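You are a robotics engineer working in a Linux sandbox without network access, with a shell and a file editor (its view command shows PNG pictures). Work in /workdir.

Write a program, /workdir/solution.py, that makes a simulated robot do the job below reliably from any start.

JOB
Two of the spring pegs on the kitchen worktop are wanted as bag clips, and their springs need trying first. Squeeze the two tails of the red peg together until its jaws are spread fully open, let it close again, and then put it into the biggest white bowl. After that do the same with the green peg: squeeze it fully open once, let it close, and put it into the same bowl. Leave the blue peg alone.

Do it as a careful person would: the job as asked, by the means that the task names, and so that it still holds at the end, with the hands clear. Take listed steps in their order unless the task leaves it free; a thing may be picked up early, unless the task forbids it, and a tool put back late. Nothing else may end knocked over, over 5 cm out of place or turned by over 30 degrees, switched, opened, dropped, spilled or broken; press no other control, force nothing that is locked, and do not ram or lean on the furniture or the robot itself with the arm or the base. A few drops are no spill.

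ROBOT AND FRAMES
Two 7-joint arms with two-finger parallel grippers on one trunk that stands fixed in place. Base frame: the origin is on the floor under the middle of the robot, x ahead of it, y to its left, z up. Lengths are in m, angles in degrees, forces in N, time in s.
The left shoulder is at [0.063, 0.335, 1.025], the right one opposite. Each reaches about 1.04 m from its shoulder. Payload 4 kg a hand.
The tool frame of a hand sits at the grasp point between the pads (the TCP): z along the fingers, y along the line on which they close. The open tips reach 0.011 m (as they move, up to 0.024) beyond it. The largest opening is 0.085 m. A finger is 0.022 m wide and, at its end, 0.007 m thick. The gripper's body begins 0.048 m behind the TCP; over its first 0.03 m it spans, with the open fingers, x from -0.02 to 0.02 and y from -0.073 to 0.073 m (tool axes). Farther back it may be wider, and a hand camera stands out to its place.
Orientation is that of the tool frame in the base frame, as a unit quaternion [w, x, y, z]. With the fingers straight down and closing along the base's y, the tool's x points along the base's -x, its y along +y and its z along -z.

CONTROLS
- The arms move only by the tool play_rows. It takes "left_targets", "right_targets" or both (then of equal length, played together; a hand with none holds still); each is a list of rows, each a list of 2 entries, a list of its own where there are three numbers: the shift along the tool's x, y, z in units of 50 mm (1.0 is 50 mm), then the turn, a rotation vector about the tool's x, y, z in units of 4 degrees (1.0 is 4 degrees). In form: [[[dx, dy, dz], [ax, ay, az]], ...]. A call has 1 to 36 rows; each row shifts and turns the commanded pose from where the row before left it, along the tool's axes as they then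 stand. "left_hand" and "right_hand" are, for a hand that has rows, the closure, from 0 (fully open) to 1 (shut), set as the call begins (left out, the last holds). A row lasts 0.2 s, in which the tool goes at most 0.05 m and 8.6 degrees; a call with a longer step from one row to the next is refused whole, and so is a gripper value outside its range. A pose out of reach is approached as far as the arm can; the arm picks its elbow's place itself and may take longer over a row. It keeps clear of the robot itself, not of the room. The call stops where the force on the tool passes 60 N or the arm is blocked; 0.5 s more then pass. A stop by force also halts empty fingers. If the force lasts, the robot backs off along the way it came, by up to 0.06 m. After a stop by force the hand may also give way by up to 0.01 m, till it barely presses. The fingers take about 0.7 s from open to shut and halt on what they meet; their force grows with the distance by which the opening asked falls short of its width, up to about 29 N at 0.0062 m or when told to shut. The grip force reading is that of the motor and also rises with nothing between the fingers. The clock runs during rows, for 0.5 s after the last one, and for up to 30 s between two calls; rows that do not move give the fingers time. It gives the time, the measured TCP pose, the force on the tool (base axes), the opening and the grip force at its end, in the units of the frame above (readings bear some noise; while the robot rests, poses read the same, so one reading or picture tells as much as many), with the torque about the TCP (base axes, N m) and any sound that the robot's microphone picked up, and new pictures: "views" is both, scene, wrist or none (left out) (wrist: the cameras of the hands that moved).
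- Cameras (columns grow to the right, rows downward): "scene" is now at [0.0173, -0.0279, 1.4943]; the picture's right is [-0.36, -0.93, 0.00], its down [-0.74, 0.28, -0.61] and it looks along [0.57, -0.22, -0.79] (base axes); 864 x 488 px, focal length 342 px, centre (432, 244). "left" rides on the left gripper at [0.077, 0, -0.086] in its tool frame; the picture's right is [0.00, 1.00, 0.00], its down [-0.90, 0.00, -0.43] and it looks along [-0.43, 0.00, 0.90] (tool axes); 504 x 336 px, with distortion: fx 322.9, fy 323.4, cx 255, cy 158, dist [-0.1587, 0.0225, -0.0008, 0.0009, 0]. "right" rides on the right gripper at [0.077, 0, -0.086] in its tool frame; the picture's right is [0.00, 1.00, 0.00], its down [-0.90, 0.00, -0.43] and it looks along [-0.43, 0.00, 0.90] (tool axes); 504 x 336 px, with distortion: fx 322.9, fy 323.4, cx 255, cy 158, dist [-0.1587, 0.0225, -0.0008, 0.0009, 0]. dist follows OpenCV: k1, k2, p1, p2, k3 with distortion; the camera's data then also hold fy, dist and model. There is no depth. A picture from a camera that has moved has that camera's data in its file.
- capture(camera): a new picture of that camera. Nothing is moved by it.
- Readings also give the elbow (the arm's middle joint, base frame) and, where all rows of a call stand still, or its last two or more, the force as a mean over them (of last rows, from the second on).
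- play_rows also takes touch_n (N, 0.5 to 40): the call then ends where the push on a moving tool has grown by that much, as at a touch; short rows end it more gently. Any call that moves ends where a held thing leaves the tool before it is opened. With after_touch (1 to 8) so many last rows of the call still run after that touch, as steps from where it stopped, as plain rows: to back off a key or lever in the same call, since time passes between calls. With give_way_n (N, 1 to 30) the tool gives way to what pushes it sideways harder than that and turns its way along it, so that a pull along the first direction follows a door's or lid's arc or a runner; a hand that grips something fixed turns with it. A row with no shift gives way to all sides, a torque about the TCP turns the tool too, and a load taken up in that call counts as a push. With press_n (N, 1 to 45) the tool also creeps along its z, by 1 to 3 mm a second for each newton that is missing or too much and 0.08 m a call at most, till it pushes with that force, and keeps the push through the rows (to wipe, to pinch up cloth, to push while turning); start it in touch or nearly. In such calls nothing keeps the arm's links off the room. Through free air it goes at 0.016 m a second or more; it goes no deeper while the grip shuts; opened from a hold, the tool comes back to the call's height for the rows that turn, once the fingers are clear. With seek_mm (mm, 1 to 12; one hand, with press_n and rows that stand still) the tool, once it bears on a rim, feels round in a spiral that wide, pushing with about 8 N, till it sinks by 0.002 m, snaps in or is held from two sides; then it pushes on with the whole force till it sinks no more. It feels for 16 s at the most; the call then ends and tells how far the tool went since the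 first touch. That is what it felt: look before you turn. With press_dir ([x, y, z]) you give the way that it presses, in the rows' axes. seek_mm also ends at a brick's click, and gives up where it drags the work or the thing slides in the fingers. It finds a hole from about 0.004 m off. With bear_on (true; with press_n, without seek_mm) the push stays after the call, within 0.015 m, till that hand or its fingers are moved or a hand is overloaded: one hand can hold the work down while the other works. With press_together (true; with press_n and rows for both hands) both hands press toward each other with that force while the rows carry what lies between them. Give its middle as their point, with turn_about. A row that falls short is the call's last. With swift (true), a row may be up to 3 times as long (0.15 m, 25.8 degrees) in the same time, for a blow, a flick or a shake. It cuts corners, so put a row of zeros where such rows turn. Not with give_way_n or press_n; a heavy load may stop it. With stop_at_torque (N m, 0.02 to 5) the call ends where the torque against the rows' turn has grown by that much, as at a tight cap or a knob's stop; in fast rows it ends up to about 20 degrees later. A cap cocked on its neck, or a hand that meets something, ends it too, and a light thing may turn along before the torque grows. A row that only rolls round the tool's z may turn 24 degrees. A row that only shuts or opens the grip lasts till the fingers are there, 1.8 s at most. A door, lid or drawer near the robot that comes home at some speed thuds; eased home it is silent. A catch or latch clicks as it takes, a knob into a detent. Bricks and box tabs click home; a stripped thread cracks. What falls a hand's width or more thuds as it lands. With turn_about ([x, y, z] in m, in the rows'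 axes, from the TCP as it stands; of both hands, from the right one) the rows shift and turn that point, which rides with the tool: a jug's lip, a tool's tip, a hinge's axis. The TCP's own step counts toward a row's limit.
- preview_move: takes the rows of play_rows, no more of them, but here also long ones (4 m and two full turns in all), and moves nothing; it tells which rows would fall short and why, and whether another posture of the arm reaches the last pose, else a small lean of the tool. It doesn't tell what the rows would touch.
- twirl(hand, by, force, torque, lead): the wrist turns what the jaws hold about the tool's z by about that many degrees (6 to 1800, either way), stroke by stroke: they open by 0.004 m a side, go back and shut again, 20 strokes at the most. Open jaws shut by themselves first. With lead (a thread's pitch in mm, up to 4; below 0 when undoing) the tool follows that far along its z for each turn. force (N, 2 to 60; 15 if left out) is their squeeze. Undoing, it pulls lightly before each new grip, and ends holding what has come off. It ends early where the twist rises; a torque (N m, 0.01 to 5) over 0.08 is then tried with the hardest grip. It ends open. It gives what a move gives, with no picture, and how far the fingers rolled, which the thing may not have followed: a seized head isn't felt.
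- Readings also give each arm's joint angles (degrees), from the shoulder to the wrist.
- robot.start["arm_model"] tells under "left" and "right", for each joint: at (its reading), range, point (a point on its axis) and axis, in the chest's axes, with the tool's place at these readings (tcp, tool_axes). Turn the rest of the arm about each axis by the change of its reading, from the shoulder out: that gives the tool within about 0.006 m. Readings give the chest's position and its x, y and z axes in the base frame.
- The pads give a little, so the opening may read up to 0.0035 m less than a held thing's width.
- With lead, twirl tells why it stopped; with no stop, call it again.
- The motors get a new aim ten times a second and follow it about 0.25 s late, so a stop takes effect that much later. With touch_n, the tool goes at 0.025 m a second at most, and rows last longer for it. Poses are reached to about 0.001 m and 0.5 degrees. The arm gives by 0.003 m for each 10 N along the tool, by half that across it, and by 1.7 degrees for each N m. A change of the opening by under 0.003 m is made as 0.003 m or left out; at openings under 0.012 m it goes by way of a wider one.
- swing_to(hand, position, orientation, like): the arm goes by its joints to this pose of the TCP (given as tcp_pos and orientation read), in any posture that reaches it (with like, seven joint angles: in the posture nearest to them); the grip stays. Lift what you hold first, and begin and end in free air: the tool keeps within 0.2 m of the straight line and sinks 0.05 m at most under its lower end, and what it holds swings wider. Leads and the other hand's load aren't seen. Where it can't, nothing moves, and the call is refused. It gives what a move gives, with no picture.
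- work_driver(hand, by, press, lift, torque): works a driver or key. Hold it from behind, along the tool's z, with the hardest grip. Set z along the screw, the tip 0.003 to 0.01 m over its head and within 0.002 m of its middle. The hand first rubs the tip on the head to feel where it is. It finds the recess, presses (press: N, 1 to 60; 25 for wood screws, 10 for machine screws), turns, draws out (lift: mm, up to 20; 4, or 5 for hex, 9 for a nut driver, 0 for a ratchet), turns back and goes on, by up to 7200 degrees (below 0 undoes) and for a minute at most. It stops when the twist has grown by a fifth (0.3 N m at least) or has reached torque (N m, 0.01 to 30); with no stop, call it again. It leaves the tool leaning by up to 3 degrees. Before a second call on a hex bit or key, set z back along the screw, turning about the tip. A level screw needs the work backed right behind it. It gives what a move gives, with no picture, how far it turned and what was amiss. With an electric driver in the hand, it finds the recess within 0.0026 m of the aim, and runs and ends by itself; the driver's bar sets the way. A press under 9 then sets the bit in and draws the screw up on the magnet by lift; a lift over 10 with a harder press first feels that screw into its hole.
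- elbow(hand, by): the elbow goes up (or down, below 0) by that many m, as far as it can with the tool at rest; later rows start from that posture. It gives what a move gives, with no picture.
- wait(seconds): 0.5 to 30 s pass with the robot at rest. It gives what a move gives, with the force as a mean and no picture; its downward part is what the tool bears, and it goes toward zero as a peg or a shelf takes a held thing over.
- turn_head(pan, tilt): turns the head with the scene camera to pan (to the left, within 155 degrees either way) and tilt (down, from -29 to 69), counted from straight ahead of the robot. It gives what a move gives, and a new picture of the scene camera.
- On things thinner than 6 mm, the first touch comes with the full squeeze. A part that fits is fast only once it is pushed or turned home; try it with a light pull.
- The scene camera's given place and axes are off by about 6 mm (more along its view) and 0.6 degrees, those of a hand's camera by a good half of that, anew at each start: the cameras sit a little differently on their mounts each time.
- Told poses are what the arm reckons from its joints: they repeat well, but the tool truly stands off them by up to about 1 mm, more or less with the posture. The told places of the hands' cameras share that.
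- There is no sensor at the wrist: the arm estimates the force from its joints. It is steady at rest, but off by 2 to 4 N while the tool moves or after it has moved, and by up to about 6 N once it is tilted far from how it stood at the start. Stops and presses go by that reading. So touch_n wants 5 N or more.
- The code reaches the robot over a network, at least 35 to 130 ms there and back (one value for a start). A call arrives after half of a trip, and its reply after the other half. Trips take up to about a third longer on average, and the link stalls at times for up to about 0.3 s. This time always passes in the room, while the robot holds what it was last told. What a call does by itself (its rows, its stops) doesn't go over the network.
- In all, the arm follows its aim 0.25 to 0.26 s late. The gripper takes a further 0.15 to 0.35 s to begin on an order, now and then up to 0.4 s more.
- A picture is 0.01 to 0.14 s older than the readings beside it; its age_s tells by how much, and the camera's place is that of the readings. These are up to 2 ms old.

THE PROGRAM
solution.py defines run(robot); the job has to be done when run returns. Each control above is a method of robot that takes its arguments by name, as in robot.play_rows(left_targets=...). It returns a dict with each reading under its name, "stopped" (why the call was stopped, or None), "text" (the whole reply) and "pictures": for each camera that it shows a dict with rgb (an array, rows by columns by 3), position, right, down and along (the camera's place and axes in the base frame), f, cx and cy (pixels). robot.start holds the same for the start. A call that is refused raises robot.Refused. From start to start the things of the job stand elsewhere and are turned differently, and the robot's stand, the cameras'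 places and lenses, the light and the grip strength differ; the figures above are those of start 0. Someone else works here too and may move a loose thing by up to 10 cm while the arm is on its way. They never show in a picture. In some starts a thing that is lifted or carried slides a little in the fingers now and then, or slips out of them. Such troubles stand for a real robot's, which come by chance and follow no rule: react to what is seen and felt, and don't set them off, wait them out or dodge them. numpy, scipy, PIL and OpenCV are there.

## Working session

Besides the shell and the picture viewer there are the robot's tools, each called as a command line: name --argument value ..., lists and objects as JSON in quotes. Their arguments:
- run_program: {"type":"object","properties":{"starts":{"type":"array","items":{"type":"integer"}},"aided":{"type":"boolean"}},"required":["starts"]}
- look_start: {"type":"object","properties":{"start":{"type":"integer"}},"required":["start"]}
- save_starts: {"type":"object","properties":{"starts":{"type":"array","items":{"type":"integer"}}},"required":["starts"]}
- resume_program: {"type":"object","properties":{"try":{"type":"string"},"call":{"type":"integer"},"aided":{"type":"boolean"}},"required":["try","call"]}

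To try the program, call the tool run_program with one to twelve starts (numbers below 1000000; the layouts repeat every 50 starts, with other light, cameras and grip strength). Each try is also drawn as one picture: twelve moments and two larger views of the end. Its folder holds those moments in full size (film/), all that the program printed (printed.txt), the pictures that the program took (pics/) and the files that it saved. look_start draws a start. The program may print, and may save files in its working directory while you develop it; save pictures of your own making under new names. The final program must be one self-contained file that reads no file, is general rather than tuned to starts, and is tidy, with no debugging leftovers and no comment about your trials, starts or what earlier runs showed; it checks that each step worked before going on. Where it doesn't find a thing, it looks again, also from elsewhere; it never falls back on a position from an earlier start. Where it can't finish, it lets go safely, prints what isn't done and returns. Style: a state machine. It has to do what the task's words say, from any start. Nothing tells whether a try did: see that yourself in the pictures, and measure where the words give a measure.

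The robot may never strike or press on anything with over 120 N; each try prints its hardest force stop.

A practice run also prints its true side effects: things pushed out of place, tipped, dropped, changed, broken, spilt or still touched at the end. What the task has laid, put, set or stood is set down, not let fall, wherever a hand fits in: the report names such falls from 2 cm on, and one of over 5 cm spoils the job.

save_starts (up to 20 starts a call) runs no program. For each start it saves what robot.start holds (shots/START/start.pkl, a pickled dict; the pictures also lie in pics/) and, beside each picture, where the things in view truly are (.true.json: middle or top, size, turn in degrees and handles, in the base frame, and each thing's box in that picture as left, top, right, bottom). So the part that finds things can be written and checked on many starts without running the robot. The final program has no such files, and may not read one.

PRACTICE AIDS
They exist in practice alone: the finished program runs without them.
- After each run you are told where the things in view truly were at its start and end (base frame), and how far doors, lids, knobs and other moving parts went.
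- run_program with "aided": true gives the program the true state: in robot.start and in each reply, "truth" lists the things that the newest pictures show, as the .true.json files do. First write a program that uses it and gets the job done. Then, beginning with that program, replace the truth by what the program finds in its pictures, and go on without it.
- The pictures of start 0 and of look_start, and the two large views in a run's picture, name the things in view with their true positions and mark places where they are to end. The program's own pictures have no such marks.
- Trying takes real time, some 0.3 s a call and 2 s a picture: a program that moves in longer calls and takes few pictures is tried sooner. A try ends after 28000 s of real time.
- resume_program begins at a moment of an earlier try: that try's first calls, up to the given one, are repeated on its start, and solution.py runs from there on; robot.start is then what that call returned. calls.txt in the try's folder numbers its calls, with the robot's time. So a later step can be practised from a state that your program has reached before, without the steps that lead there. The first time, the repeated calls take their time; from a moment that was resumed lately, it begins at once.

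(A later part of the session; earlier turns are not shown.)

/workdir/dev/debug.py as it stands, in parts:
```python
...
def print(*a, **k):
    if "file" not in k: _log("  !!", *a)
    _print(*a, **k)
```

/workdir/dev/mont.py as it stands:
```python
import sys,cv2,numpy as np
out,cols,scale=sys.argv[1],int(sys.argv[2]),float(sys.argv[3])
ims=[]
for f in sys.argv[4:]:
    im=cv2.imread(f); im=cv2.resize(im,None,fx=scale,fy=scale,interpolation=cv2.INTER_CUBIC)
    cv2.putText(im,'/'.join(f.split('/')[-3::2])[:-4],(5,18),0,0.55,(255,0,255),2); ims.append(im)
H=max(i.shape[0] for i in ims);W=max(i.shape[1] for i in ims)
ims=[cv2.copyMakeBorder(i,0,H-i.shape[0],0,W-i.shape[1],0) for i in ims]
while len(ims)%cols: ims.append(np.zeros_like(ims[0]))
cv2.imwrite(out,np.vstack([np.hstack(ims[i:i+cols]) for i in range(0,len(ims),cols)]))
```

run_program --starts '[38,39,40,41,42,43,44,45,46,47,48,49]'

```text
start 38: the program ran to its end; ended at 370 s after 200 calls; force stops 0; side effects: none; picture: runs/043_start38/film.png
truly, at the start (base frame, m): clothes peg middle [0.759, 0.239, 0.915], turned 83.0 degrees; noodle bowl middle [0.589, -0.153, 0.946], turned 167.0 degrees; fifth peg lever middle [0.482, 0.307, 0.915], turned to -0.0 degrees (shut 0.0, open 24.0); clothes peg middle [0.493, 0.307, 0.915], turned -79.0 degrees; clothes peg middle [0.539, 0.014, 0.915], turned 180.0 degrees; fourth peg lever middle [0.541, 0.025, 0.915], turned to -0.0 degrees (shut 0.0, open 24.0); dipping sauce bottle lid middle [0.7, 0.25, 1.073], turned -90.0 degrees; dish sponge middle [0.545, 0.4, 0.925]; dipping dish middle [0.58, 0.25, 0.927], turned 180.0 degrees; steamer switch middle [0.777, 0.04, 0.945], slid to -0.0 (shut 0.0, open 0.002); dipping sauce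 bottle middle [0.7, 0.25, 0.994], turned -90.0 degrees; rice cup middle [0.8, -0.18, 0.953], turned -167.0 degrees; steamer lid middle [0.89, 0.04, 1.099], turned -90.0 degrees
truly, at the end (base frame, m): first peg lever middle [0.593, -0.156, 0.919], turned to -0.0 degrees (shut 0.0, open 24.0); clothes peg middle [0.585, -0.149, 0.919], turned 61.0 degrees; noodle bowl middle [0.589, -0.153, 0.946], turned 167.0 degrees; fifth peg lever middle [0.587, -0.149, 0.93], turned to -0.0 degrees (shut 0.0, open 24.0); clothes peg middle [0.589, -0.159, 0.93], turned -162.0 degrees; dish sponge middle [0.545, 0.4, 0.925]; green scouring sponge middle [0.545, 0.58, 0.922]; mango cube middle [0.613, -0.398, 0.925], turned -176.0 degrees; mango cube middle [0.612, -0.363, 0.925], turned -171.0 degrees; mango plate middle [0.63, -0.38, 0.919], turned 171.0 degrees; dipping dish middle [0.58, 0.25, 0.927], turned 180.0 degrees; mango cube middle [0.649, -0.399, 0.925], turned 180.0 degrees; mango cube middle [0.65, -0.362, 0.925], turned -169.0 degrees; dipping sauce bottle lid middle [0.7, 0.25, 1.073], turned -90.0 degrees; dipping sauce bottle middle [0.7, 0.25, 0.994], turned -90.0 degrees
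truly, parts that move: fifth peg lever turns from 0 (shut) to 24 (open) degrees: -0 at the start, -0 to 24 on the way, -0 at the end; fourth peg lever turns from 0 (shut) to 24 (open) degrees: -0 at the start, -0 to -0 on the way, -0 at the end; steamer switch slides from 0 (shut) to 2 (open) mm: -0 at the start, -0 to -0 on the way, -0 at the end; first peg lever turns from 0 (shut) to 24 (open) degrees: -0 at the start, -0 to 24 on the way, -0 at the end; blender speed dial turns from 0 (shut) to 120 (open) degrees: 0 at the start, 0 to 0 on the way, 0 at the end; blender drive turns from 0 (shut) to 180 (open) degrees: -0 at the start, -0 to -0 on the way, -0 at the end
Trouble: the left arm was stopped: stopped in row 7 (left hand): the held thing left the tool; the commanded pose is now the measured one
Trouble: the bowl is not where it was

start 39: the program ran to its end; ended at 241 s after 130 calls; force stops 0; side effects: none; picture: runs/043_start39/film.png
truly, at the start (base frame, m): first peg lever middle [0.677, -0.009, 0.915], turned to -0.0 degrees (shut 0.0, open 24.0); clothes peg middle [0.688, -0.01, 0.915], turned -87.0 degrees; noodle bowl middle [0.69, -0.17, 0.946], turned 171.0 degrees; fifth peg lever middle [0.71, 0.043, 0.915], turned to -0.0 degrees (shut 0.0, open 24.0); clothes peg middle [0.708, 0.053, 0.915], turned 24.0 degrees; clothes peg middle [0.589, -0.036, 0.915], turned 180.0 degrees; fourth peg lever middle [0.591, -0.025, 0.915], turned to -0.0 degrees (shut 0.0, open 24.0); dipping dish middle [0.63, 0.2, 0.927], turned 180.0 degrees; mango cube middle [0.662, -0.414, 0.925], turned -171.0 degrees; mango cube middle [0.7, -0.412, 0.925], turned -169.0 degrees; mango plate middle [0.68, -0.43, 0.919],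 turned 171.0 degrees; dish sponge middle [0.595, 0.35, 0.925]
truly, at the end (base frame, m): noodle bowl middle [0.69, -0.17, 0.946], turned 171.0 degrees; fifth peg lever middle [0.685, -0.171, 0.93], turned to -0.0 degrees (shut 0.0, open 24.0); clothes peg middle [0.695, -0.171, 0.93], turned 79.0 degrees; dish sponge middle [0.595, 0.35, 0.925]; green scouring sponge middle [0.595, 0.53, 0.922]; mango cube middle [0.662, -0.414, 0.925], turned -171.0 degrees; mango cube middle [0.663, -0.449, 0.925], turned -176.0 degrees; mango plate middle [0.68, -0.43, 0.919], turned 171.0 degrees; mango cube middle [0.699, -0.449, 0.925], turned 180.0 degrees; mango cube middle [0.7, -0.412, 0.925], turned -169.0 degrees
truly, parts that move: first peg lever turns from 0 (shut) to 24 (open) degrees: -0 at the start, -0 to 24 on the way, -0 at the end; fifth peg lever turns from 0 (shut) to 24 (open) degrees: -0 at the start, -0 to 24 on the way, -0 at the end; fourth peg lever turns from 0 (shut) to 24 (open) degrees: -0 at the start, -0 to -0 on the way, -0 at the end; steamer switch slides from 0 (shut) to 2 (open) mm: -0 at the start, -0 to -0 on the way, -0 at the end; blender speed dial turns from 0 (shut) to 120 (open) degrees: 0 at the start, 0 to 0 on the way, 0 at the end; blender drive turns from 0 (shut) to 180 (open) degrees: -0 at the start, -0 to -0 on the way, -0 at the end
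Trouble: the right arm was stopped: stopped in row 4 (right hand): the held thing left the tool; the commanded pose is now the measured one

start 40: the program ran to its end; ended at 224 s after 119 calls; force stops 0; side effects: none; picture: runs/043_start40/film.png
truly, at the start (base frame, m): first peg lever middle [0.683, 0.046, 0.915], turned to -0.0 degrees (shut 0.0, open 24.0); clothes peg middle [0.69, 0.039, 0.915], turned -124.0 degrees; noodle bowl middle [0.634, -0.145, 0.946], turned 176.0 degrees; fifth peg lever middle [0.756, 0.145, 0.915], turned to -0.0 degrees (shut 0.0, open 24.0); clothes peg middle [0.767, 0.147, 0.915], turned -69.0 degrees; clothes peg middle [0.539, -0.036, 0.915], turned 180.0 degrees; fourth peg lever middle [0.541, -0.025, 0.915], turned to -0.0 degrees (shut 0.0, open 24.0); dipping dish middle [0.58, 0.2, 0.927], turned 180.0 degrees; dipping sauce bottle lid middle [0.7, 0.2, 1.073], turned -90.0 degrees; dish sponge middle [0.545, 0.35, 0.925]
truly, at the end (base frame, m): noodle bowl middle [0.634, -0.145, 0.946], turned 176.0 degrees; fifth peg lever middle [0.632, -0.138, 0.93], turned to -0.0 degrees (shut 0.0, open 24.0); clothes peg middle [0.64, -0.145, 0.93], turned -120.0 degrees; dish sponge middle [0.545, 0.35, 0.925]; green scouring sponge middle [0.545, 0.53, 0.922]; mango cube middle [0.612, -0.413, 0.925], turned -171.0 degrees; mango cube middle [0.613, -0.448, 0.925], turned -176.0 degrees; mango plate middle [0.63, -0.43, 0.919], turned 171.0 degrees; mango cube middle [0.649, -0.449, 0.925], turned 180.0 degrees; mango cube middle [0.65, -0.412, 0.925], turned -169.0 degrees; dipping dish middle [0.58, 0.2, 0.927], turned 180.0 degrees; dipping sauce bottle lid middle [0.7, 0.2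, 1.073], turned -90.0 degrees
truly, parts that move: first peg lever turns from 0 (shut) to 24 (open) degrees: -0 at the start, -0 to 24 on the way, -0 at the end; fifth peg lever turns from 0 (shut) to 24 (open) degrees: -0 at the start, -0 to 24 on the way, -0 at the end; fourth peg lever turns from 0 (shut) to 24 (open) degrees: -0 at the start, -0 to -0 on the way, -0 at the end; steamer switch slides from 0 (shut) to 2 (open) mm: -0 at the start, -0 to -0 on the way, -0 at the end; blender speed dial turns from 0 (shut) to 120 (open) degrees: 0 at the start, 0 to 0 on the way, 0 at the end; blender drive turns from 0 (shut) to 180 (open) degrees: -0 at the start, -0 to -0 on the way, -0 at the end

start 41: the program ran to its end; ended at 216 s after 117 calls; force stops 0; side effects: none; picture: runs/043_start41/film.png
truly, at the start (base frame, m): first peg lever middle [0.551, 0.207, 0.915], turned to -0.0 degrees (shut 0.0, open 24.0); clothes peg middle [0.562, 0.21, 0.915], turned -63.0 degrees; noodle bowl middle [0.655, -0.085, 0.946], turned -77.0 degrees; fifth peg lever middle [0.782, 0.074, 0.915], turned to -0.0 degrees (shut 0.0, open 24.0); clothes peg middle [0.771, 0.075, 0.915], turned 97.0 degrees; clothes peg middle [0.589, 0.064, 0.915], turned 180.0 degrees; fourth peg lever middle [0.591, 0.075, 0.915], turned to -0.0 degrees (shut 0.0, open 24.0); mango cube middle [0.662, -0.314, 0.925], turned -171.0 degrees
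truly, at the end (base frame, m): first peg lever middle [0.649, -0.085, 0.919], turned to -0.0 degrees (shut 0.0, open 24.0); clothes peg middle [0.659, -0.081, 0.919], turned -59.0 degrees; noodle bowl middle [0.655, -0.085, 0.946], turned -77.0 degrees; fifth peg lever middle [0.647, -0.086, 0.93], turned to -0.0 degrees (shut 0.0, open 24.0); clothes peg middle [0.653, -0.077, 0.93], turned -20.0 degrees; dish sponge middle [0.595, 0.45, 0.925]; dipping dish middle [0.63, 0.3, 0.927], turned 180.0 degrees; green scouring sponge middle [0.595, 0.63, 0.922]; mango cube middle [0.663, -0.349, 0.925], turned -176.0 degrees; mango cube middle [0.662, -0.314, 0.925], turned -171.0 degrees; dipping sauce bottle lid middle [0.75, 0.3, 1.073], turned -90.0 degrees; mango plate middle [0.68, -0.33, 0.919], turned 171.0 degrees; mango cube middle [0.699, -0.349, 0.925], turned 180.0 degrees
truly, parts that move: first peg lever turns from 0 (shut) to 24 (open) degrees: -0 at the start, -0 to 24 on the way, -0 at the end; fifth peg lever turns from 0 (shut) to 24 (open) degrees: -0 at the start, -0 to 24 on the way, -0 at the end; fourth peg lever turns from 0 (shut) to 24 (open) degrees: -0 at the start, -0 to -0 on the way, -0 at the end; steamer switch slides from 0 (shut) to 2 (open) mm: -0 at the start, -0 to -0 on the way, -0 at the end; blender speed dial turns from 0 (shut) to 120 (open) degrees: 0 at the start, 0 to 0 on the way, 0 at the end; blender drive turns from 0 (shut) to 180 (open) degrees: -0 at the start, -0 to -0 on the way, -0 at the end

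start 42: the program ran to its end; ended at 341 s after 181 calls; force stops 0; side effects: none; picture: runs/043_start42/film.png
truly, at the start (base frame, m): first peg lever middle [0.527, 0.106, 0.915], turned to -0.0 degrees (shut 0.0, open 24.0); clothes peg middle [0.527, 0.117, 0.915], turned 6.0 degrees; noodle bowl middle [0.596, -0.223, 0.946], turned -165.0 degrees; fifth peg lever middle [0.614, 0.052, 0.915], turned to -0.0 degrees (shut 0.0, open 24.0); clothes peg middle [0.603, 0.051, 0.915], turned 103.0 degrees; dipping dish middle [0.58, 0.2, 0.927], turned 180.0 degrees; fourth peg lever middle [0.541, -0.025, 0.915], turned to -0.0 degrees (shut 0.0, open 24.0); dipping sauce bottle lid middle [0.7, 0.2, 1.073], turned -90.0 degrees; clothes peg middle [0.539, -0.036, 0.915], turned 180.0 degrees; dish sponge middle [0.545, 0.35, 0.925]; dipping sauce bottle middle [0.7, 0.2, 0.994], turned -90.0 degrees
truly, at the end (base frame, m): first peg lever middle [0.594, -0.219, 0.919], turned to -0.0 degrees (shut 0.0, open 24.0); clothes peg middle [0.602, -0.226, 0.919], turned -120.0 degrees; noodle bowl middle [0.596, -0.223, 0.946], turned -165.0 degrees; fifth peg lever middle [0.593, -0.227, 0.93], turned to -0.0 degrees (shut 0.0, open 24.0); clothes peg middle [0.601, -0.22, 0.93], turned -39.0 degrees; dish sponge middle [0.545, 0.35, 0.925]; green scouring sponge middle [0.545, 0.53, 0.922]; mango cube middle [0.613, -0.448, 0.925], turned -176.0 degrees; mango cube middle [0.612, -0.413, 0.925], turned -171.0 degrees; mango plate middle [0.63, -0.43, 0.919], turned 171.0 degrees; mango cube middle [0.649, -0.449, 0.925], turned 180.0 degrees; mango cube middle [0.65, -0.412, 0.925], turned -169.0 degrees; dipping dish middle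 [0.579, 0.215, 0.927], turned 179.0 degrees; dipping sauce bottle lid middle [0.7, 0.2, 1.073], turned -90.0 degrees
truly, parts that move: first peg lever turns from 0 (shut) to 24 (open) degrees: -0 at the start, -0 to 24 on the way, -0 at the end; fifth peg lever turns from 0 (shut) to 24 (open) degrees: -0 at the start, -0 to 24 on the way, -0 at the end; fourth peg lever turns from 0 (shut) to 24 (open) degrees: -0 at the start, -0 to -0 on the way, -0 at the end; steamer switch slides from 0 (shut) to 2 (open) mm: -0 at the start, -0 to -0 on the way, -0 at the end; blender speed dial turns from 0 (shut) to 120 (open) degrees: 0 at the start, 0 to 0 on the way, 0 at the end; blender drive turns from 0 (shut) to 180 (open) degrees: -0 at the start, -0 to -0 on the way, -0 at the end
Trouble: the red peg is not where it was
Trouble: the fingers met something on the way down

start 43: the program ran to its end; ended at 331 s after 189 calls; force stops 0; side effects: none; picture: runs/043_start43/film.png
truly, at the start (base frame, m): first peg lever middle [0.513, -0.07, 0.915], turned to -0.0 degrees (shut 0.0, open 24.0); clothes peg middle [0.504, -0.064, 0.915], turned 66.0 degrees; noodle bowl middle [0.64, -0.07, 0.946], turned 171.0 degrees; fifth peg lever middle [0.666, 0.078, 0.915], turned to -0.0 degrees (shut 0.0, open 24.0); clothes peg middle [0.668, 0.068, 0.915], turned -160.0 degrees; fourth peg lever middle [0.541, 0.075, 0.915], turned to -0.0 degrees (shut 0.0, open 24.0); clothes peg middle [0.539, 0.064, 0.915], turned 180.0 degrees; mango cube middle [0.612, -0.313, 0.925], turned -171.0 degrees; dipping dish middle [0.58, 0.3, 0.927], turned 180.0 degrees; mango cube middle [0.613, -0.348, 0.925], turned -176.0 degrees; mango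 plate middle [0.63, -0.33, 0.919], turned 171.0 degrees; mango cube middle [0.65, -0.312, 0.925], turned -169.0 degrees; mango cube middle [0.649, -0.349, 0.925], turned 180.0 degrees
truly, at the end (base frame, m): first peg lever middle [0.637, -0.064, 0.919], turned to -0.0 degrees (shut 0.0, open 24.0); clothes peg middle [0.643, -0.074, 0.919], turned -140.0 degrees; noodle bowl middle [0.64, -0.07, 0.946], turned 171.0 degrees; fifth peg lever middle [0.636, -0.071, 0.93], turned to -0.0 degrees (shut 0.0, open 24.0); clothes peg middle [0.646, -0.068, 0.93], turned -60.0 degrees; dish sponge middle [0.545, 0.45, 0.925]; dipping dish middle [0.58, 0.3, 0.927], turned 180.0 degrees; mango cube middle [0.613, -0.348, 0.925], turned -176.0 degrees; green scouring sponge middle [0.545, 0.63, 0.922]; dipping sauce bottle lid middle [0.7, 0.3, 1.073], turned -90.0 degrees; mango cube middle [0.612, -0.313, 0.925], turned -171.0 degrees; mango plate middle [0.63, -0.33, 0.919], turned 171.0 degrees; mango cube middle [0.649, -0.349, 0.925], turned 180.0 degrees; mango cube middle [0.65, -0.312, 0.925], turned -169.0 degrees; dipping sauce bottle middle [0.7, 0.3, 0.994], turned -90.0 degrees
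truly, parts that move: first peg lever turns from 0 (shut) to 24 (open) degrees: -0 at the start, -0 to 24 on the way, -0 at the end; fifth peg lever turns from 0 (shut) to 24 (open) degrees: -0 at the start, -0 to 24 on the way, -0 at the end; fourth peg lever turns from 0 (shut) to 24 (open) degrees: -0 at the start, -0 to -0 on the way, -0 at the end; steamer switch slides from 0 (shut) to 2 (open) mm: -0 at the start, -0 to -0 on the way, -0 at the end; blender speed dial turns from 0 (shut) to 120 (open) degrees: 0 at the start, 0 to 0 on the way, 0 at the end; blender drive turns from 0 (shut) to 180 (open) degrees: -0 at the start, -0 to -0 on the way, -0 at the end
Trouble: the red peg is not where it was

start 44: the program ran to its end; ended at 171 s after 95 calls; force stops 0; side effects: none; picture: runs/043_start44/film.png
truly, at the start (base frame, m): first peg lever middle [0.591, 0.086, 0.915], turned to -0.0 degrees (shut 0.0, open 24.0); clothes peg middle [0.591, 0.096, 0.915], turned 12.0 degrees; noodle bowl middle [0.577, -0.201, 0.946], turned -36.0 degrees; fifth peg lever middle [0.516, 0.079, 0.915], turned to -0.0 degrees (shut 0.0, open 24.0); clothes peg middle [0.527, 0.081, 0.915], turned -69.0 degrees; dipping dish middle [0.58, 0.2, 0.927], turned 180.0 degrees; dish sponge middle [0.545, 0.35, 0.925]; dipping sauce bottle lid middle [0.7, 0.2, 1.073], turned -90.0 degrees; clothes peg middle [0.539, -0.036, 0.915], turned 180.0 degrees; fourth peg lever middle [0.541, -0.025, 0.915], turned to -0.0 degrees (shut 0.0, open 24.0); dipping sauce bottle middle [0.7, 0.2, 0.994], turned -90.0 degrees; green scouring sponge middle [0.545, 0.53, 0.922]
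truly, at the end (base frame, m): first peg lever middle [0.572, -0.204, 0.919], turned to -0.0 degrees (shut 0.0, open 24.0); clothes peg middle [0.58, -0.197, 0.919], turned -40.0 degrees; noodle bowl middle [0.577, -0.201, 0.946], turned -36.0 degrees; fifth peg lever middle [0.575, -0.196, 0.93], turned to -0.0 degrees (shut 0.0, open 24.0); clothes peg middle [0.58, -0.206, 0.93], turned -141.0 degrees; dish sponge middle [0.545, 0.35, 0.925]; green scouring sponge middle [0.545, 0.53, 0.922]; mango cube middle [0.613, -0.448, 0.925], turned -176.0 degrees; mango cube middle [0.612, -0.413, 0.925], turned -171.0 degrees; mango plate middle [0.63, -0.43, 0.919], turned 171.0 degrees; mango cube middle [0.649, -0.449, 0.925], turned 180.0 degrees; mango cube middle [0.65, -0.412, 0.925], turned -169.0 degrees; dipping dish middle [0.58, 0.2, 0.927], turned 180.0 degrees; dipping sauce bottle lid middle [0.7, 0.2, 1.073], turned -90.0 degrees
truly, parts that move: first peg lever turns from 0 (shut) to 24 (open) degrees: -0 at the start, -0 to 24 on the way, -0 at the end; fifth peg lever turns from 0 (shut) to 24 (open) degrees: -0 at the start, -0 to 24 on the way, -0 at the end; fourth peg lever turns from 0 (shut) to 24 (open) degrees: -0 at the start, -0 to -0 on the way, -0 at the end; steamer switch slides from 0 (shut) to 2 (open) mm: -0 at the start, -0 to -0 on the way, -0 at the end; blender speed dial turns from 0 (shut) to 120 (open) degrees: 0 at the start, 0 to 0 on the way, 0 at the end; blender drive turns from 0 (shut) to 180 (open) degrees: -0 at the start, -0 to -0 on the way, -0 at the end

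start 45: the program ran to its end; ended at 164 s after 94 calls; force stops 0; side effects: none; picture: runs/043_start45/film.png
truly, at the start (base frame, m): first peg lever middle [0.652, 0.197, 0.915], turned to -0.0 degrees (shut 0.0, open 24.0); clothes peg middle [0.663, 0.196, 0.915], turned -85.0 degrees; noodle bowl middle [0.628, -0.102, 0.946], turned 110.0 degrees; fifth peg lever middle [0.501, 0.175, 0.915], turned to -0.0 degrees (shut 0.0, open 24.0); clothes peg middle [0.512, 0.172, 0.915], turned -93.0 degrees; clothes peg middle [0.539, 0.064, 0.915], turned 180.0 degrees; fourth peg lever middle [0.541, 0.075, 0.915], turned to -0.0 degrees (shut 0.0, open 24.0); dipping dish middle [0.58, 0.3, 0.927], turned 180.0 degrees; mango cube middle [0.612, -0.313, 0.925], turned -171.0 degrees; dipping sauce bottle lid middle [0.7, 0.3, 1.073], turned -90.0 degrees
truly, at the end (base frame, m): first peg lever middle [0.628, -0.096, 0.919], turned to -0.0 degrees (shut 0.0, open 24.0); clothes peg middle [0.63, -0.106, 0.919], turned -160.0 degrees; noodle bowl middle [0.628, -0.102, 0.946], turned 110.0 degrees; fifth peg lever middle [0.622, -0.099, 0.93], turned to -0.0 degrees (shut 0.0, open 24.0); clothes peg middle [0.63, -0.105, 0.93], turned -121.0 degrees; dish sponge middle [0.545, 0.45, 0.925]; dipping dish middle [0.58, 0.3, 0.927], turned 180.0 degrees; green scouring sponge middle [0.545, 0.63, 0.922]; mango cube middle [0.613, -0.348, 0.925], turned -176.0 degrees; dipping sauce bottle lid middle [0.7, 0.3, 1.073], turned -90.0 degrees; mango cube middle [0.612, -0.313, 0.925], turned -171.0 degrees; mango plate middle [0.63, -0.33, 0.919], turned 171.0 degrees; mango cube middle [0.649, -0.349, 0.925], turned 180.0 degrees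; mango cube middle [0.65, -0.312, 0.925], turned -169.0 degrees; dipping sauce bottle middle [0.7, 0.3, 0.994], turned -90.0 degrees
truly, parts that move: first peg lever turns from 0 (shut) to 24 (open) degrees: -0 at the start, -0 to 24 on the way, -0 at the end; fifth peg lever turns from 0 (shut) to 24 (open) degrees: -0 at the start, -0 to 24 on the way, -0 at the end; fourth peg lever turns from 0 (shut) to 24 (open) degrees: -0 at the start, -0 to -0 on the way, -0 at the end; steamer switch slides from 0 (shut) to 2 (open) mm: -0 at the start, -0 to -0 on the way, -0 at the end; blender speed dial turns from 0 (shut) to 120 (open) degrees: 0 at the start, 0 to 0 on the way, 0 at the end

start 46: the program ran to its end; ended at 175 s after 98 calls; force stops 0; side effects: none; picture: runs/043_start46/film.png
truly, at the start (base frame, m): first peg lever middle [0.649, 0.091, 0.915], turned to -0.0 degrees (shut 0.0, open 24.0); clothes peg middle [0.65, 0.101, 0.915], turned 5.0 degrees; noodle bowl middle [0.69, -0.17, 0.946], turned 171.0 degrees; fifth peg lever middle [0.555, -0.104, 0.915], turned to -0.0 degrees (shut 0.0, open 24.0); clothes peg middle [0.565, -0.107, 0.915], turned -95.0 degrees; green scouring sponge middle [0.595, 0.53, 0.922]; dish sponge middle [0.595, 0.35, 0.925]; clothes peg middle [0.589, -0.036, 0.915], turned 180.0 degrees; fourth peg lever middle [0.591, -0.025, 0.915], turned to -0.0 degrees (shut 0.0, open 24.0)
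truly, at the end (base frame, m): first peg lever middle [0.693, -0.173, 0.919], turned to -0.0 degrees (shut 0.0, open 24.0); clothes peg middle [0.683, -0.17, 0.919], turned 81.0 degrees; noodle bowl middle [0.69, -0.17, 0.946], turned 171.0 degrees; fifth peg lever middle [0.696, -0.167, 0.93], turned to -0.0 degrees (shut 0.0, open 24.0); clothes peg middle [0.688, -0.174, 0.93], turned 139.0 degrees; dish sponge middle [0.595, 0.35, 0.925]; green scouring sponge middle [0.595, 0.53, 0.922]; mango cube middle [0.662, -0.414, 0.925], turned -171.0 degrees; mango cube middle [0.663, -0.449, 0.925], turned -176.0 degrees; mango plate middle [0.68, -0.43, 0.919], turned 171.0 degrees; mango cube middle [0.699, -0.449, 0.925], turned 180.0 degrees; mango cube middle [0.7, -0.412, 0.925], turned -169.0 degrees
truly, parts that move: first peg lever turns from 0 (shut) to 24 (open) degrees: -0 at the start, -0 to 24 on the way, -0 at the end; fifth peg lever turns from 0 (shut) to 24 (open) degrees: -0 at the start, -0 to 24 on the way, -0 at the end; fourth peg lever turns from 0 (shut) to 24 (open) degrees: -0 at the start, -0 to -0 on the way, -0 at the end; steamer switch slides from 0 (shut) to 2 (open) mm: -0 at the start, -0 to -0 on the way, -0 at the end; blender speed dial turns from 0 (shut) to 120 (open) degrees: 0 at the start, 0 to 0 on the way, 0 at the end; blender drive turns from 0 (shut) to 180 (open) degrees: -0 at the start, -0 to -0 on the way, -0 at the end

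start 47: the program ran to its end; ended at 169 s after 95 calls; force stops 0; side effects: none; picture: runs/043_start47/film.png
truly, at the start (base frame, m): first peg lever middle [0.773, 0.102, 0.915], turned to -0.0 degrees (shut 0.0, open 24.0); clothes peg middle [0.777, 0.092, 0.915], turned -148.0 degrees; noodle bowl middle [0.65, -0.114, 0.946], turned -83.0 degrees; fifth peg lever middle [0.581, 0.184, 0.915], turned to -0.0 degrees (shut 0.0, open 24.0); clothes peg middle [0.573, 0.19, 0.915], turned 61.0 degrees; fourth peg lever middle [0.591, 0.075, 0.915], turned to -0.0 degrees (shut 0.0, open 24.0); clothes peg middle [0.589, 0.064, 0.915], turned 180.0 degrees; dipping dish middle [0.63, 0.3, 0.927], turned 180.0 degrees; mango cube middle [0.662, -0.314, 0.925], turned -171.0 degrees
truly, at the end (base frame, m): first peg lever middle [0.65, -0.107, 0.919], turned to -0.0 degrees (shut 0.0, open 24.0); noodle bowl middle [0.65, -0.114, 0.946], turned -83.0 degrees; fifth peg lever middle [0.651, -0.118, 0.93], turned to -0.0 degrees (shut 0.0, open 24.0); clothes peg middle [0.642, -0.111, 0.93], turned 60.0 degrees; dish sponge middle [0.595, 0.45, 0.925]; dipping dish middle [0.63, 0.3, 0.927], turned 180.0 degrees; green scouring sponge middle [0.595, 0.63, 0.922]; mango cube middle [0.663, -0.349, 0.925], turned -176.0 degrees; mango cube middle [0.662, -0.314, 0.925], turned -171.0 degrees; dipping sauce bottle lid middle [0.75, 0.3, 1.073], turned -90.0 degrees; mango plate middle [0.68, -0.33, 0.919], turned 171.0 degrees; mango cube middle [0.699, -0.349, 0.925], turned 180.0 degrees
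truly, parts that move: first peg lever turns from 0 (shut) to 24 (open) degrees: -0 at the start, -0 to 24 on the way, -0 at the end; fifth peg lever turns from 0 (shut) to 24 (open) degrees: -0 at the start, -0 to 24 on the way, -0 at the end; fourth peg lever turns from 0 (shut) to 24 (open) degrees: -0 at the start, -0 to -0 on the way, -0 at the end; steamer switch slides from 0 (shut) to 2 (open) mm: -0 at the start, -0 to -0 on the way, -0 at the end; blender speed dial turns from 0 (shut) to 120 (open) degrees: 0 at the start, 0 to 0 on the way, 0 at the end; blender drive turns from 0 (shut) to 180 (open) degrees: -0 at the start, -0 to -0 on the way, -0 at the end

start 48: the program ran to its end; ended at 362 s after 199 calls; force stops 0; side effects: none; picture: runs/043_start48/film.png
truly, at the start (base frame, m): first peg lever middle [0.725, 0.208, 0.915], turned to -0.0 degrees (shut 0.0, open 24.0); clothes peg middle [0.727, 0.198, 0.915], turned -156.0 degrees; noodle bowl middle [0.704, -0.067, 0.946], turned 89.0 degrees; fifth peg lever middle [0.785, 0.155, 0.915], turned to -0.0 degrees (shut 0.0, open 24.0); clothes peg middle [0.794, 0.15, 0.915], turned -110.0 degrees; dipping dish middle [0.63, 0.3, 0.927], turned 180.0 degrees; fourth peg lever middle [0.591, 0.075, 0.915], turned to -0.0 degrees (shut 0.0, open 24.0); clothes peg middle [0.589, 0.064, 0.915], turned 180.0 degrees; dish sponge middle [0.595, 0.45, 0.925]; dipping sauce bottle lid middle [0.75, 0.3, 1.073], turned -90.0 degrees; dipping sauce bottle middle [0.75, 0.3, 0.994], turned -90.0 degrees; mango cube middle [0.662, -0.314, 0.925], turned -171.0 degrees
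truly, at the end (base frame, m): first peg lever middle [0.71, -0.066, 0.919], turned to -0.0 degrees (shut 0.0, open 24.0); noodle bowl middle [0.704, -0.067, 0.946], turned 89.0 degrees; fifth peg lever middle [0.699, -0.071, 0.93], turned to -0.0 degrees (shut 0.0, open 24.0); clothes peg middle [0.707, -0.064, 0.93], turned -41.0 degrees; dish sponge middle [0.595, 0.45, 0.925]; dipping dish middle [0.63, 0.3, 0.927], turned 180.0 degrees; green scouring sponge middle [0.595, 0.63, 0.922]; mango cube middle [0.663, -0.349, 0.925], turned -176.0 degrees; mango cube middle [0.662, -0.314, 0.925], turned -171.0 degrees; dipping sauce bottle lid middle [0.75, 0.3, 1.073], turned -90.0 degrees; mango plate middle [0.68, -0.33, 0.919], turned 171.0 degrees; mango cube middle [0.699, -0.349, 0.925], turned 180.0 degrees
truly, parts that move: first peg lever turns from 0 (shut) to 24 (open) degrees: -0 at the start, -0 to 24 on the way, -0 at the end; fifth peg lever turns from 0 (shut) to 24 (open) degrees: -0 at the start, -0 to 24 on the way, -0 at the end; fourth peg lever turns from 0 (shut) to 24 (open) degrees: -0 at the start, -0 to -0 on the way, -0 at the end; steamer switch slides from 0 (shut) to 2 (open) mm: -0 at the start, -0 to -0 on the way, -0 at the end; blender speed dial turns from 0 (shut) to 120 (open) degrees: 0 at the start, 0 to 0 on the way, 0 at the end; blender drive turns from 0 (shut) to 180 (open) degrees: -0 at the start, -0 to -0 on the way, -0 at the end
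Trouble: the red peg did not open fully
Trouble: the red peg did not open fully

start 49: the program ran to its end; ended at 199 s after 118 calls; force stops 0; side effects: none; picture: runs/043_start49/film.png
truly, at the start (base frame, m): first peg lever middle [0.519, 0.127, 0.915], turned to -0.0 degrees (shut 0.0, open 24.0); clothes peg middle [0.53, 0.129, 0.915], turned -68.0 degrees; noodle bowl middle [0.575, -0.078, 0.946], turned -125.0 degrees; fifth peg lever middle [0.634, 0.148, 0.915], turned to -0.0 degrees (shut 0.0, open 24.0); clothes peg middle [0.634, 0.158, 0.915], turned 11.0 degrees; clothes peg middle [0.539, 0.064, 0.915], turned 180.0 degrees; fourth peg lever middle [0.541, 0.075, 0.915], turned to -0.0 degrees (shut 0.0, open 24.0); dipping dish middle [0.58, 0.3, 0.927], turned 180.0 degrees; mango cube middle [0.612, -0.313, 0.925], turned -171.0 degrees
truly, at the end (base frame, m): first peg lever middle [0.595, -0.164, 0.919], turned to -0.0 degrees (shut 0.0, open 24.0); clothes peg middle [0.605, -0.164, 0.919], turned -79.0 degrees; noodle bowl middle [0.602, -0.162, 0.946], turned -124.0 degrees; fifth peg lever middle [0.598, -0.17, 0.93], turned to -0.0 degrees (shut 0.0, open 24.0); clothes peg middle [0.596, -0.16, 0.93], turned 21.0 degrees; dish sponge middle [0.545, 0.45, 0.925]; dipping dish middle [0.58, 0.3, 0.927], turned 180.0 degrees; mango cube middle [0.613, -0.348, 0.925], turned -176.0 degrees; dipping sauce bottle lid middle [0.7, 0.3, 1.073], turned -90.0 degrees; mango cube middle [0.612, -0.313, 0.925], turned -171.0 degrees; mango plate middle [0.63, -0.33, 0.919], turned 171.0 degrees; mango cube middle [0.649, -0.349, 0.925], turned 180.0 degrees; mango cube middle [0.65, -0.312, 0.925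], turned -169.0 degrees; dipping sauce bottle middle [0.7, 0.3, 0.994], turned -90.0 degrees
truly, parts that move: first peg lever turns from 0 (shut) to 24 (open) degrees: -0 at the start, -0 to 24 on the way, -0 at the end; fifth peg lever turns from 0 (shut) to 24 (open) degrees: -0 at the start, -0 to 24 on the way, -0 at the end; fourth peg lever turns from 0 (shut) to 24 (open) degrees: -0 at the start, -0 to -0 on the way, -0 at the end; steamer switch slides from 0 (shut) to 2 (open) mm: -0 at the start, -0 to -0 on the way, -0 at the end; blender speed dial turns from 0 (shut) to 120 (open) degrees: 0 at the start, 0 to 0 on the way, 0 at the end; blender drive turns from 0 (shut) to 180 (open) degrees: -0 at the start, -0 to -0 on the way, -0 at the end
```

```bash
cd /workdir && grep -c DEBUG solution.py; ls -d runs/04[3-9]_* | tr '\n' ' '; python3 dev/mont.py dev/m1.png 4 0.6 $(for d in runs/043_*; do ls $d/pics/*.png | tail -1; done); ls runs/043_start48 runs/043_start48/film; ls runs/043_start48/pics/*.png | xargs -n1 basename | tr '\n' ' '
```

```text
0
runs/043_start38 runs/043_start39 runs/043_start40 runs/043_start41 runs/043_start42 runs/043_start43 runs/043_start44 runs/043_start45 runs/043_start46 runs/043_start47 runs/043_start48 runs/043_start49 runs/043_start48:
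calls.txt
film
film.png
pics
printed.txt
solution.py

runs/043_start48/film:
00_0s.png
01_22s.png
02_44s.png
03_64s.png
04_88s.png
05_109s.png
06_139s.png
07_167s.png
08_210s.png
09_249s.png
10_311s.png
11_362s.png
000_left.png 000_right.png 000_scene.png 005_left.png 006_left.png 007_left.png 008_left.png 010_left.png 011_left.png 012_left.png 015_right.png 017_right.png 018_right.png 019_right.png 021_right.png 022_right.png 023_right.png 030_left.png 034_left.png 038_left.png 047_left.png 048_left.png 049_left.png 050_left.png 052_left.png 053_left.png 054_left.png 057_right.png 058_right.png 059_right.png 060_right.png 062_right.png 063_right.png 064_right.png 071_left.png 075_left.png 078_left.png 087_left.png 088_left.png 089_left.png 090_left.png 092_left.png 093_left.png 094_left.png 097_right.png 098_right.png 099_right.png 100_right.png 101_right.png 103_right.png 104_right.png 110_right.png 114_right.png 117_right.png 119_right.png 123_right.png 131_left.png 135_left.png 138_left.png 145_left.png 151_left.png 155_left.png 158_left.png 162_left.png 165_left.png 171_left.png 177_left.png 181_left.png 185_left.png 188_left.png 190_left.png 193_left.png 197_left.png 200_left.png 203_left.png 210_left.png 215_left.png 220_left.png 221_left.png 222_left.png 223_left.png 224_left.png 225_left.png 226_left.png 229_right.png 230_right.png 231_right.png 232_right.png 233_right.png 234_right.png 235_right.png 
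```

View /workdir/dev/m1.png

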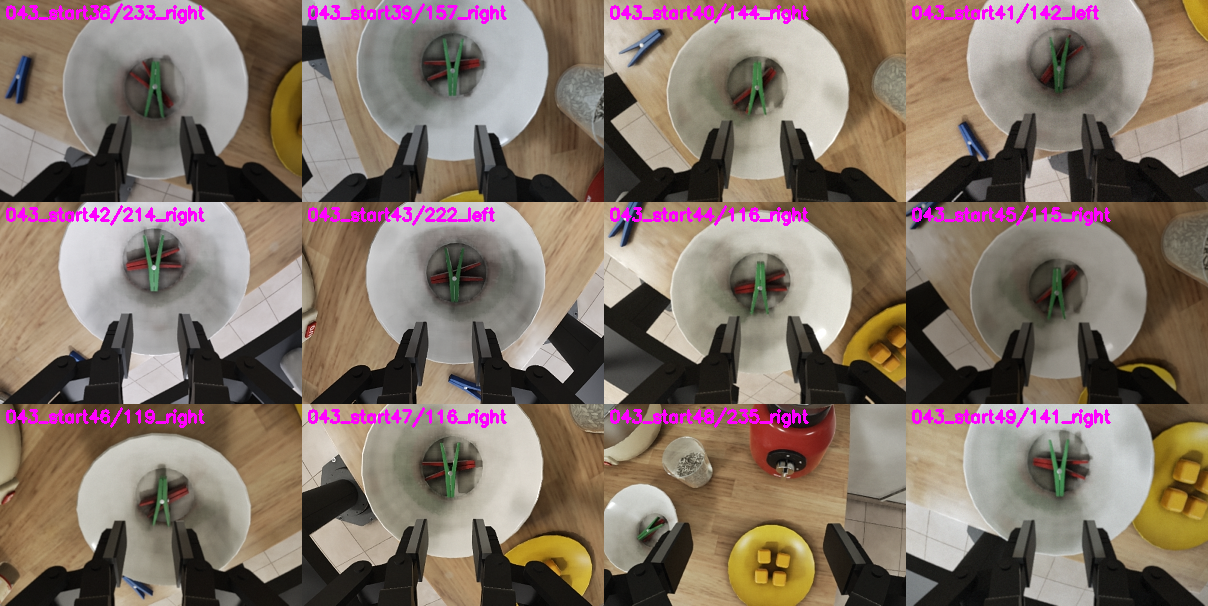

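```bash
cd /workdir && P=runs/043_start48/pics; Q=runs/043_start42/pics; python3 dev/mont.py dev/m2.png 4 0.6 $P/030_left.png $P/038_left.png $P/071_left.png $P/078_left.png $P/110_right.png $P/117_right.png $P/119_right.png $P/123_right.png; sed -n 24,40p runs/043_start48/calls.txt | cut -c1-200; ls $Q/*.png | xargs -n1 basename | tr '\n' ' '
```

```text
24 60.1 s play_rows
25 61.6 s play_rows
26 63.0 s play_rows
27 64.2 s play_rows
28 64.9 s play_rows
29 66.3 s play_rows
30 67.9 s play_rows
31 70.3 s play_rows
32 70.4 s preview_move
33 74.2 s play_rows
34 75.4 s play_rows
35 77.0 s play_rows
36 78.4 s play_rows
37 79.8 s play_rows
38 81.7 s play_rows
39 83.0 s play_rows
40 84.6 s play_rows
000_left.png 000_right.png 000_scene.png 005_left.png 006_left.png 007_left.png 008_left.png 010_left.png 011_left.png 012_left.png 015_right.png 016_right.png 018_right.png 019_right.png 020_right.png 022_right.png 023_right.png 030_left.png 034_left.png 037_left.png 040_left.png 044_left.png 053_right.png 057_right.png 065_left.png 066_left.png 067_left.png 068_left.png 070_left.png 071_left.png 072_left.png 075_right.png 076_right.png 077_right.png 078_right.png 080_right.png 081_right.png 082_right.png 089_left.png 092_left.png 102_left.png 103_left.png 104_left.png 105_left.png 107_left.png 108_left.png 109_left.png 111_right.png 113_right.png 114_right.png 115_right.png 116_right.png 117_right.png 118_right.png 125_right.png 128_right.png 131_right.png 138_right.png 144_right.png 148_right.png 152_right.png 155_right.png 162_right.png 167_right.png 175_left.png 179_left.png 182_left.png 184_left.png 187_left.png 195_right.png 199_right.png 202_right.png 208_right.png 214_right.png 
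```

View /workdir/dev/m2.png

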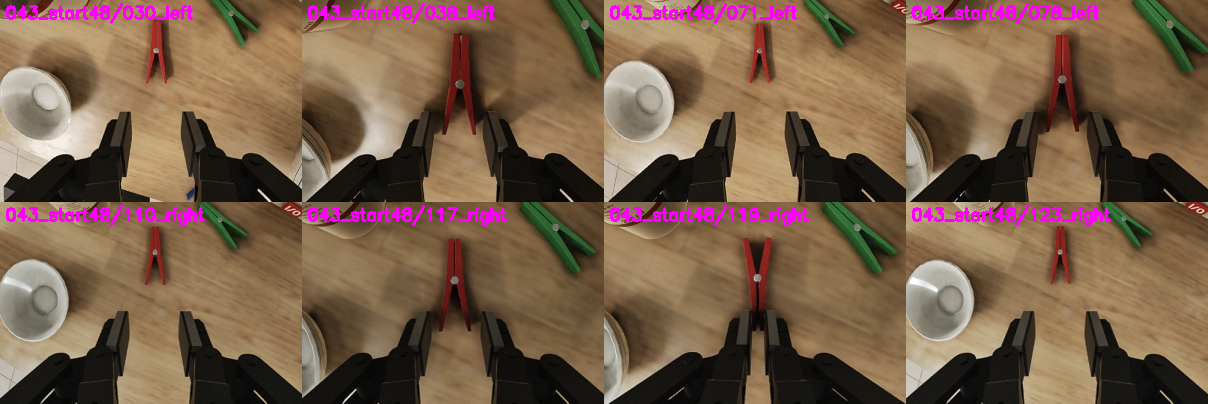

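```bash
cd /workdir && cp solution.py dev/final_043.py && cat > solution.py <<'E'
def run(robot):
    s = robot.start
    print(s["text"][:900])
    for i in range(3):
        r = robot.play_rows(left_targets=[[[0,0,0],[0,0,0]]], views="wrist")
        print(r["time"], r["left_width"], r["left_grip_force"], r["left_force"], r["stopped"])
E
```

```text
(no output)
```

resume_program --try "043_start48" --call 29

```text
start 48: the program ran to its end; ended at 69 s after 3 calls; force stops 0; side effects: peg is still touched; peg lever is still touched; picture: runs/044_start48/film.png
truly, at the start (base frame, m): first peg lever middle [0.725, 0.208, 0.915], turned to -0.0 degrees (shut 0.0, open 24.0); clothes peg middle [0.727, 0.198, 0.915], turned -156.0 degrees; noodle bowl middle [0.704, -0.067, 0.946], turned 89.0 degrees; fifth peg lever middle [0.785, 0.155, 0.915], turned to -0.0 degrees (shut 0.0, open 24.0); clothes peg middle [0.794, 0.15, 0.915], turned -110.0 degrees; dipping dish middle [0.63, 0.3, 0.927], turned 180.0 degrees; fourth peg lever middle [0.591, 0.075, 0.915], turned to -0.0 degrees (shut 0.0, open 24.0); clothes peg middle [0.589, 0.064, 0.915], turned 180.0 degrees; dish sponge middle [0.595, 0.45, 0.925]; dipping sauce bottle lid middle [0.75, 0.3, 1.073], turned -90.0 degrees; dipping sauce bottle middle [0.75, 0.3, 0.994], turned -90.0 degrees; mango cube middle [0.662, -0.314, 0.925], turned -171.0 degrees
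truly, at the end (base frame, m): first peg lever middle [0.725, 0.209, 0.915], turned to 18.1 degrees (shut 0.0, open 24.0); clothes peg middle [0.727, 0.2, 0.916], turned -165.0 degrees; noodle bowl middle [0.704, -0.067, 0.946], turned 89.0 degrees; fifth peg lever middle [0.785, 0.155, 0.915], turned to -0.0 degrees (shut 0.0, open 24.0); clothes peg middle [0.794, 0.15, 0.915], turned -110.0 degrees; dipping sauce bottle middle [0.75, 0.3, 0.994], turned -90.0 degrees; dipping dish middle [0.63, 0.3, 0.927], turned 180.0 degrees; fourth peg lever middle [0.591, 0.075, 0.915], turned to -0.0 degrees (shut 0.0, open 24.0); steamer switch middle [0.827, 0.09, 0.945], slid to -0.0 (shut 0.0, open 0.002); clothes peg middle [0.589, 0.064, 0.915], turned 180.0 degrees; dipping sauce bottle lid middle [0.75, 0.3, 1.073], turned -90.0 degrees; electric steamer middle [0.938, 0.09, 0.953], turned -90.0 degrees; steamer tier middle [0.94, 0.09, 1.033], turned -90.0 degrees; dish sponge middle [0.595, 0.45, 0.925]; steamer lid middle [0.94, 0.09, 1.099], turned -90.0 degrees; greasy plate middle [0.95, 0.36, 0.92], turned 178.0 degrees
truly, parts that move: first peg lever turns from 0 (shut) to 24 (open) degrees: -0 at the start, -0 to 18.1 on the way, 18.1 at the end; fifth peg lever turns from 0 (shut) to 24 (open) degrees: -0 at the start, -0 to -0 on the way, -0 at the end; fourth peg lever turns from 0 (shut) to 24 (open) degrees: -0 at the start, -0 to -0 on the way, -0 at the end; steamer switch slides from 0 (shut) to 2 (open) mm: -0 at the start, -0 to -0 on the way, -0 at the end
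time: 66.3
left_tcp_pos: [0.6986, 0.1922, 0.9374]
left_orientation: [-0.008, 0.978, 0.205, 0.043]
left_force: [0.9, 1.1, 4.5]
left_mean force: [0.52, 0.71, 4.16]
left_torque: [-0.15, 0.13, -0.07]
left_width: 0.0124
left_grip_force: 24.5
left_joint angles: [-150.7, -56.7, -126.0, 48.5, -41.3, 84.9, -15.8]
left_elbow: [0.3621, 0.1429, 1.251]
right_tcp_pos: [0.3597, -0.4401, 1.1999]
right_orientation: [0.003, 0.996, -0.001, 0.088]
right_force: [0.4, -1.3, 0.9]
right_mean force: [0.49, -1.24, 0.7]
right_torque: [0.2, -0.14, 0.1]
right_width: 0.0851
right_grip_force: 0.0
right_joint angles: [-130.8, 9.8, -118.3, 82.9, 6.7, 91.7, 13.6]
right_elbow: [0.0059, -0.3709, 1.4401]
left joints allow a turn about the tool's z of: [210.0, -160.0]
chest position: [0.0, 0.0, 1.0247]
chest axes: [[1.0, 0.0, 0.0001], [0.0, 1.0, 0.0], [-0.0001, 0.0, 1.0]]
head pan, tilt: [0.6, 29.0]
67.1 0.0124 24.2 [1.0, 1.0, 4.6] None
67.9 0.0124 24.7 [0.9, 1.0, 4.6] None
68.7 0.0124 23.4 [1.1, 1.0, 4.6] None
```

```bash
cd /workdir && cp dev/final_043.py solution.py; d=$(ls -d runs/044_*); ls $d/pics/*.png | tail -4; python3 dev/mont.py dev/m3.png 2 1.0 $(ls $d/pics/*left.png | tail -3 | sed -n '1p;3p')
```

```text
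runs/044_start48/pics/041_left.png
runs/044_start48/pics/042_left.png
runs/044_start48/pics/043_left.png
```

View /workdir/dev/m3.png

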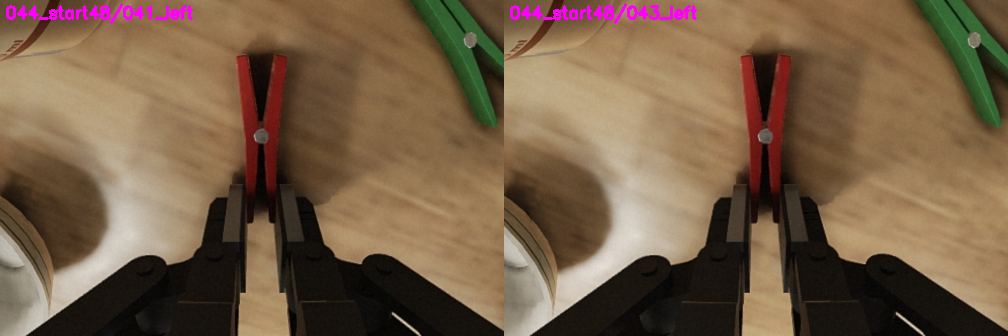

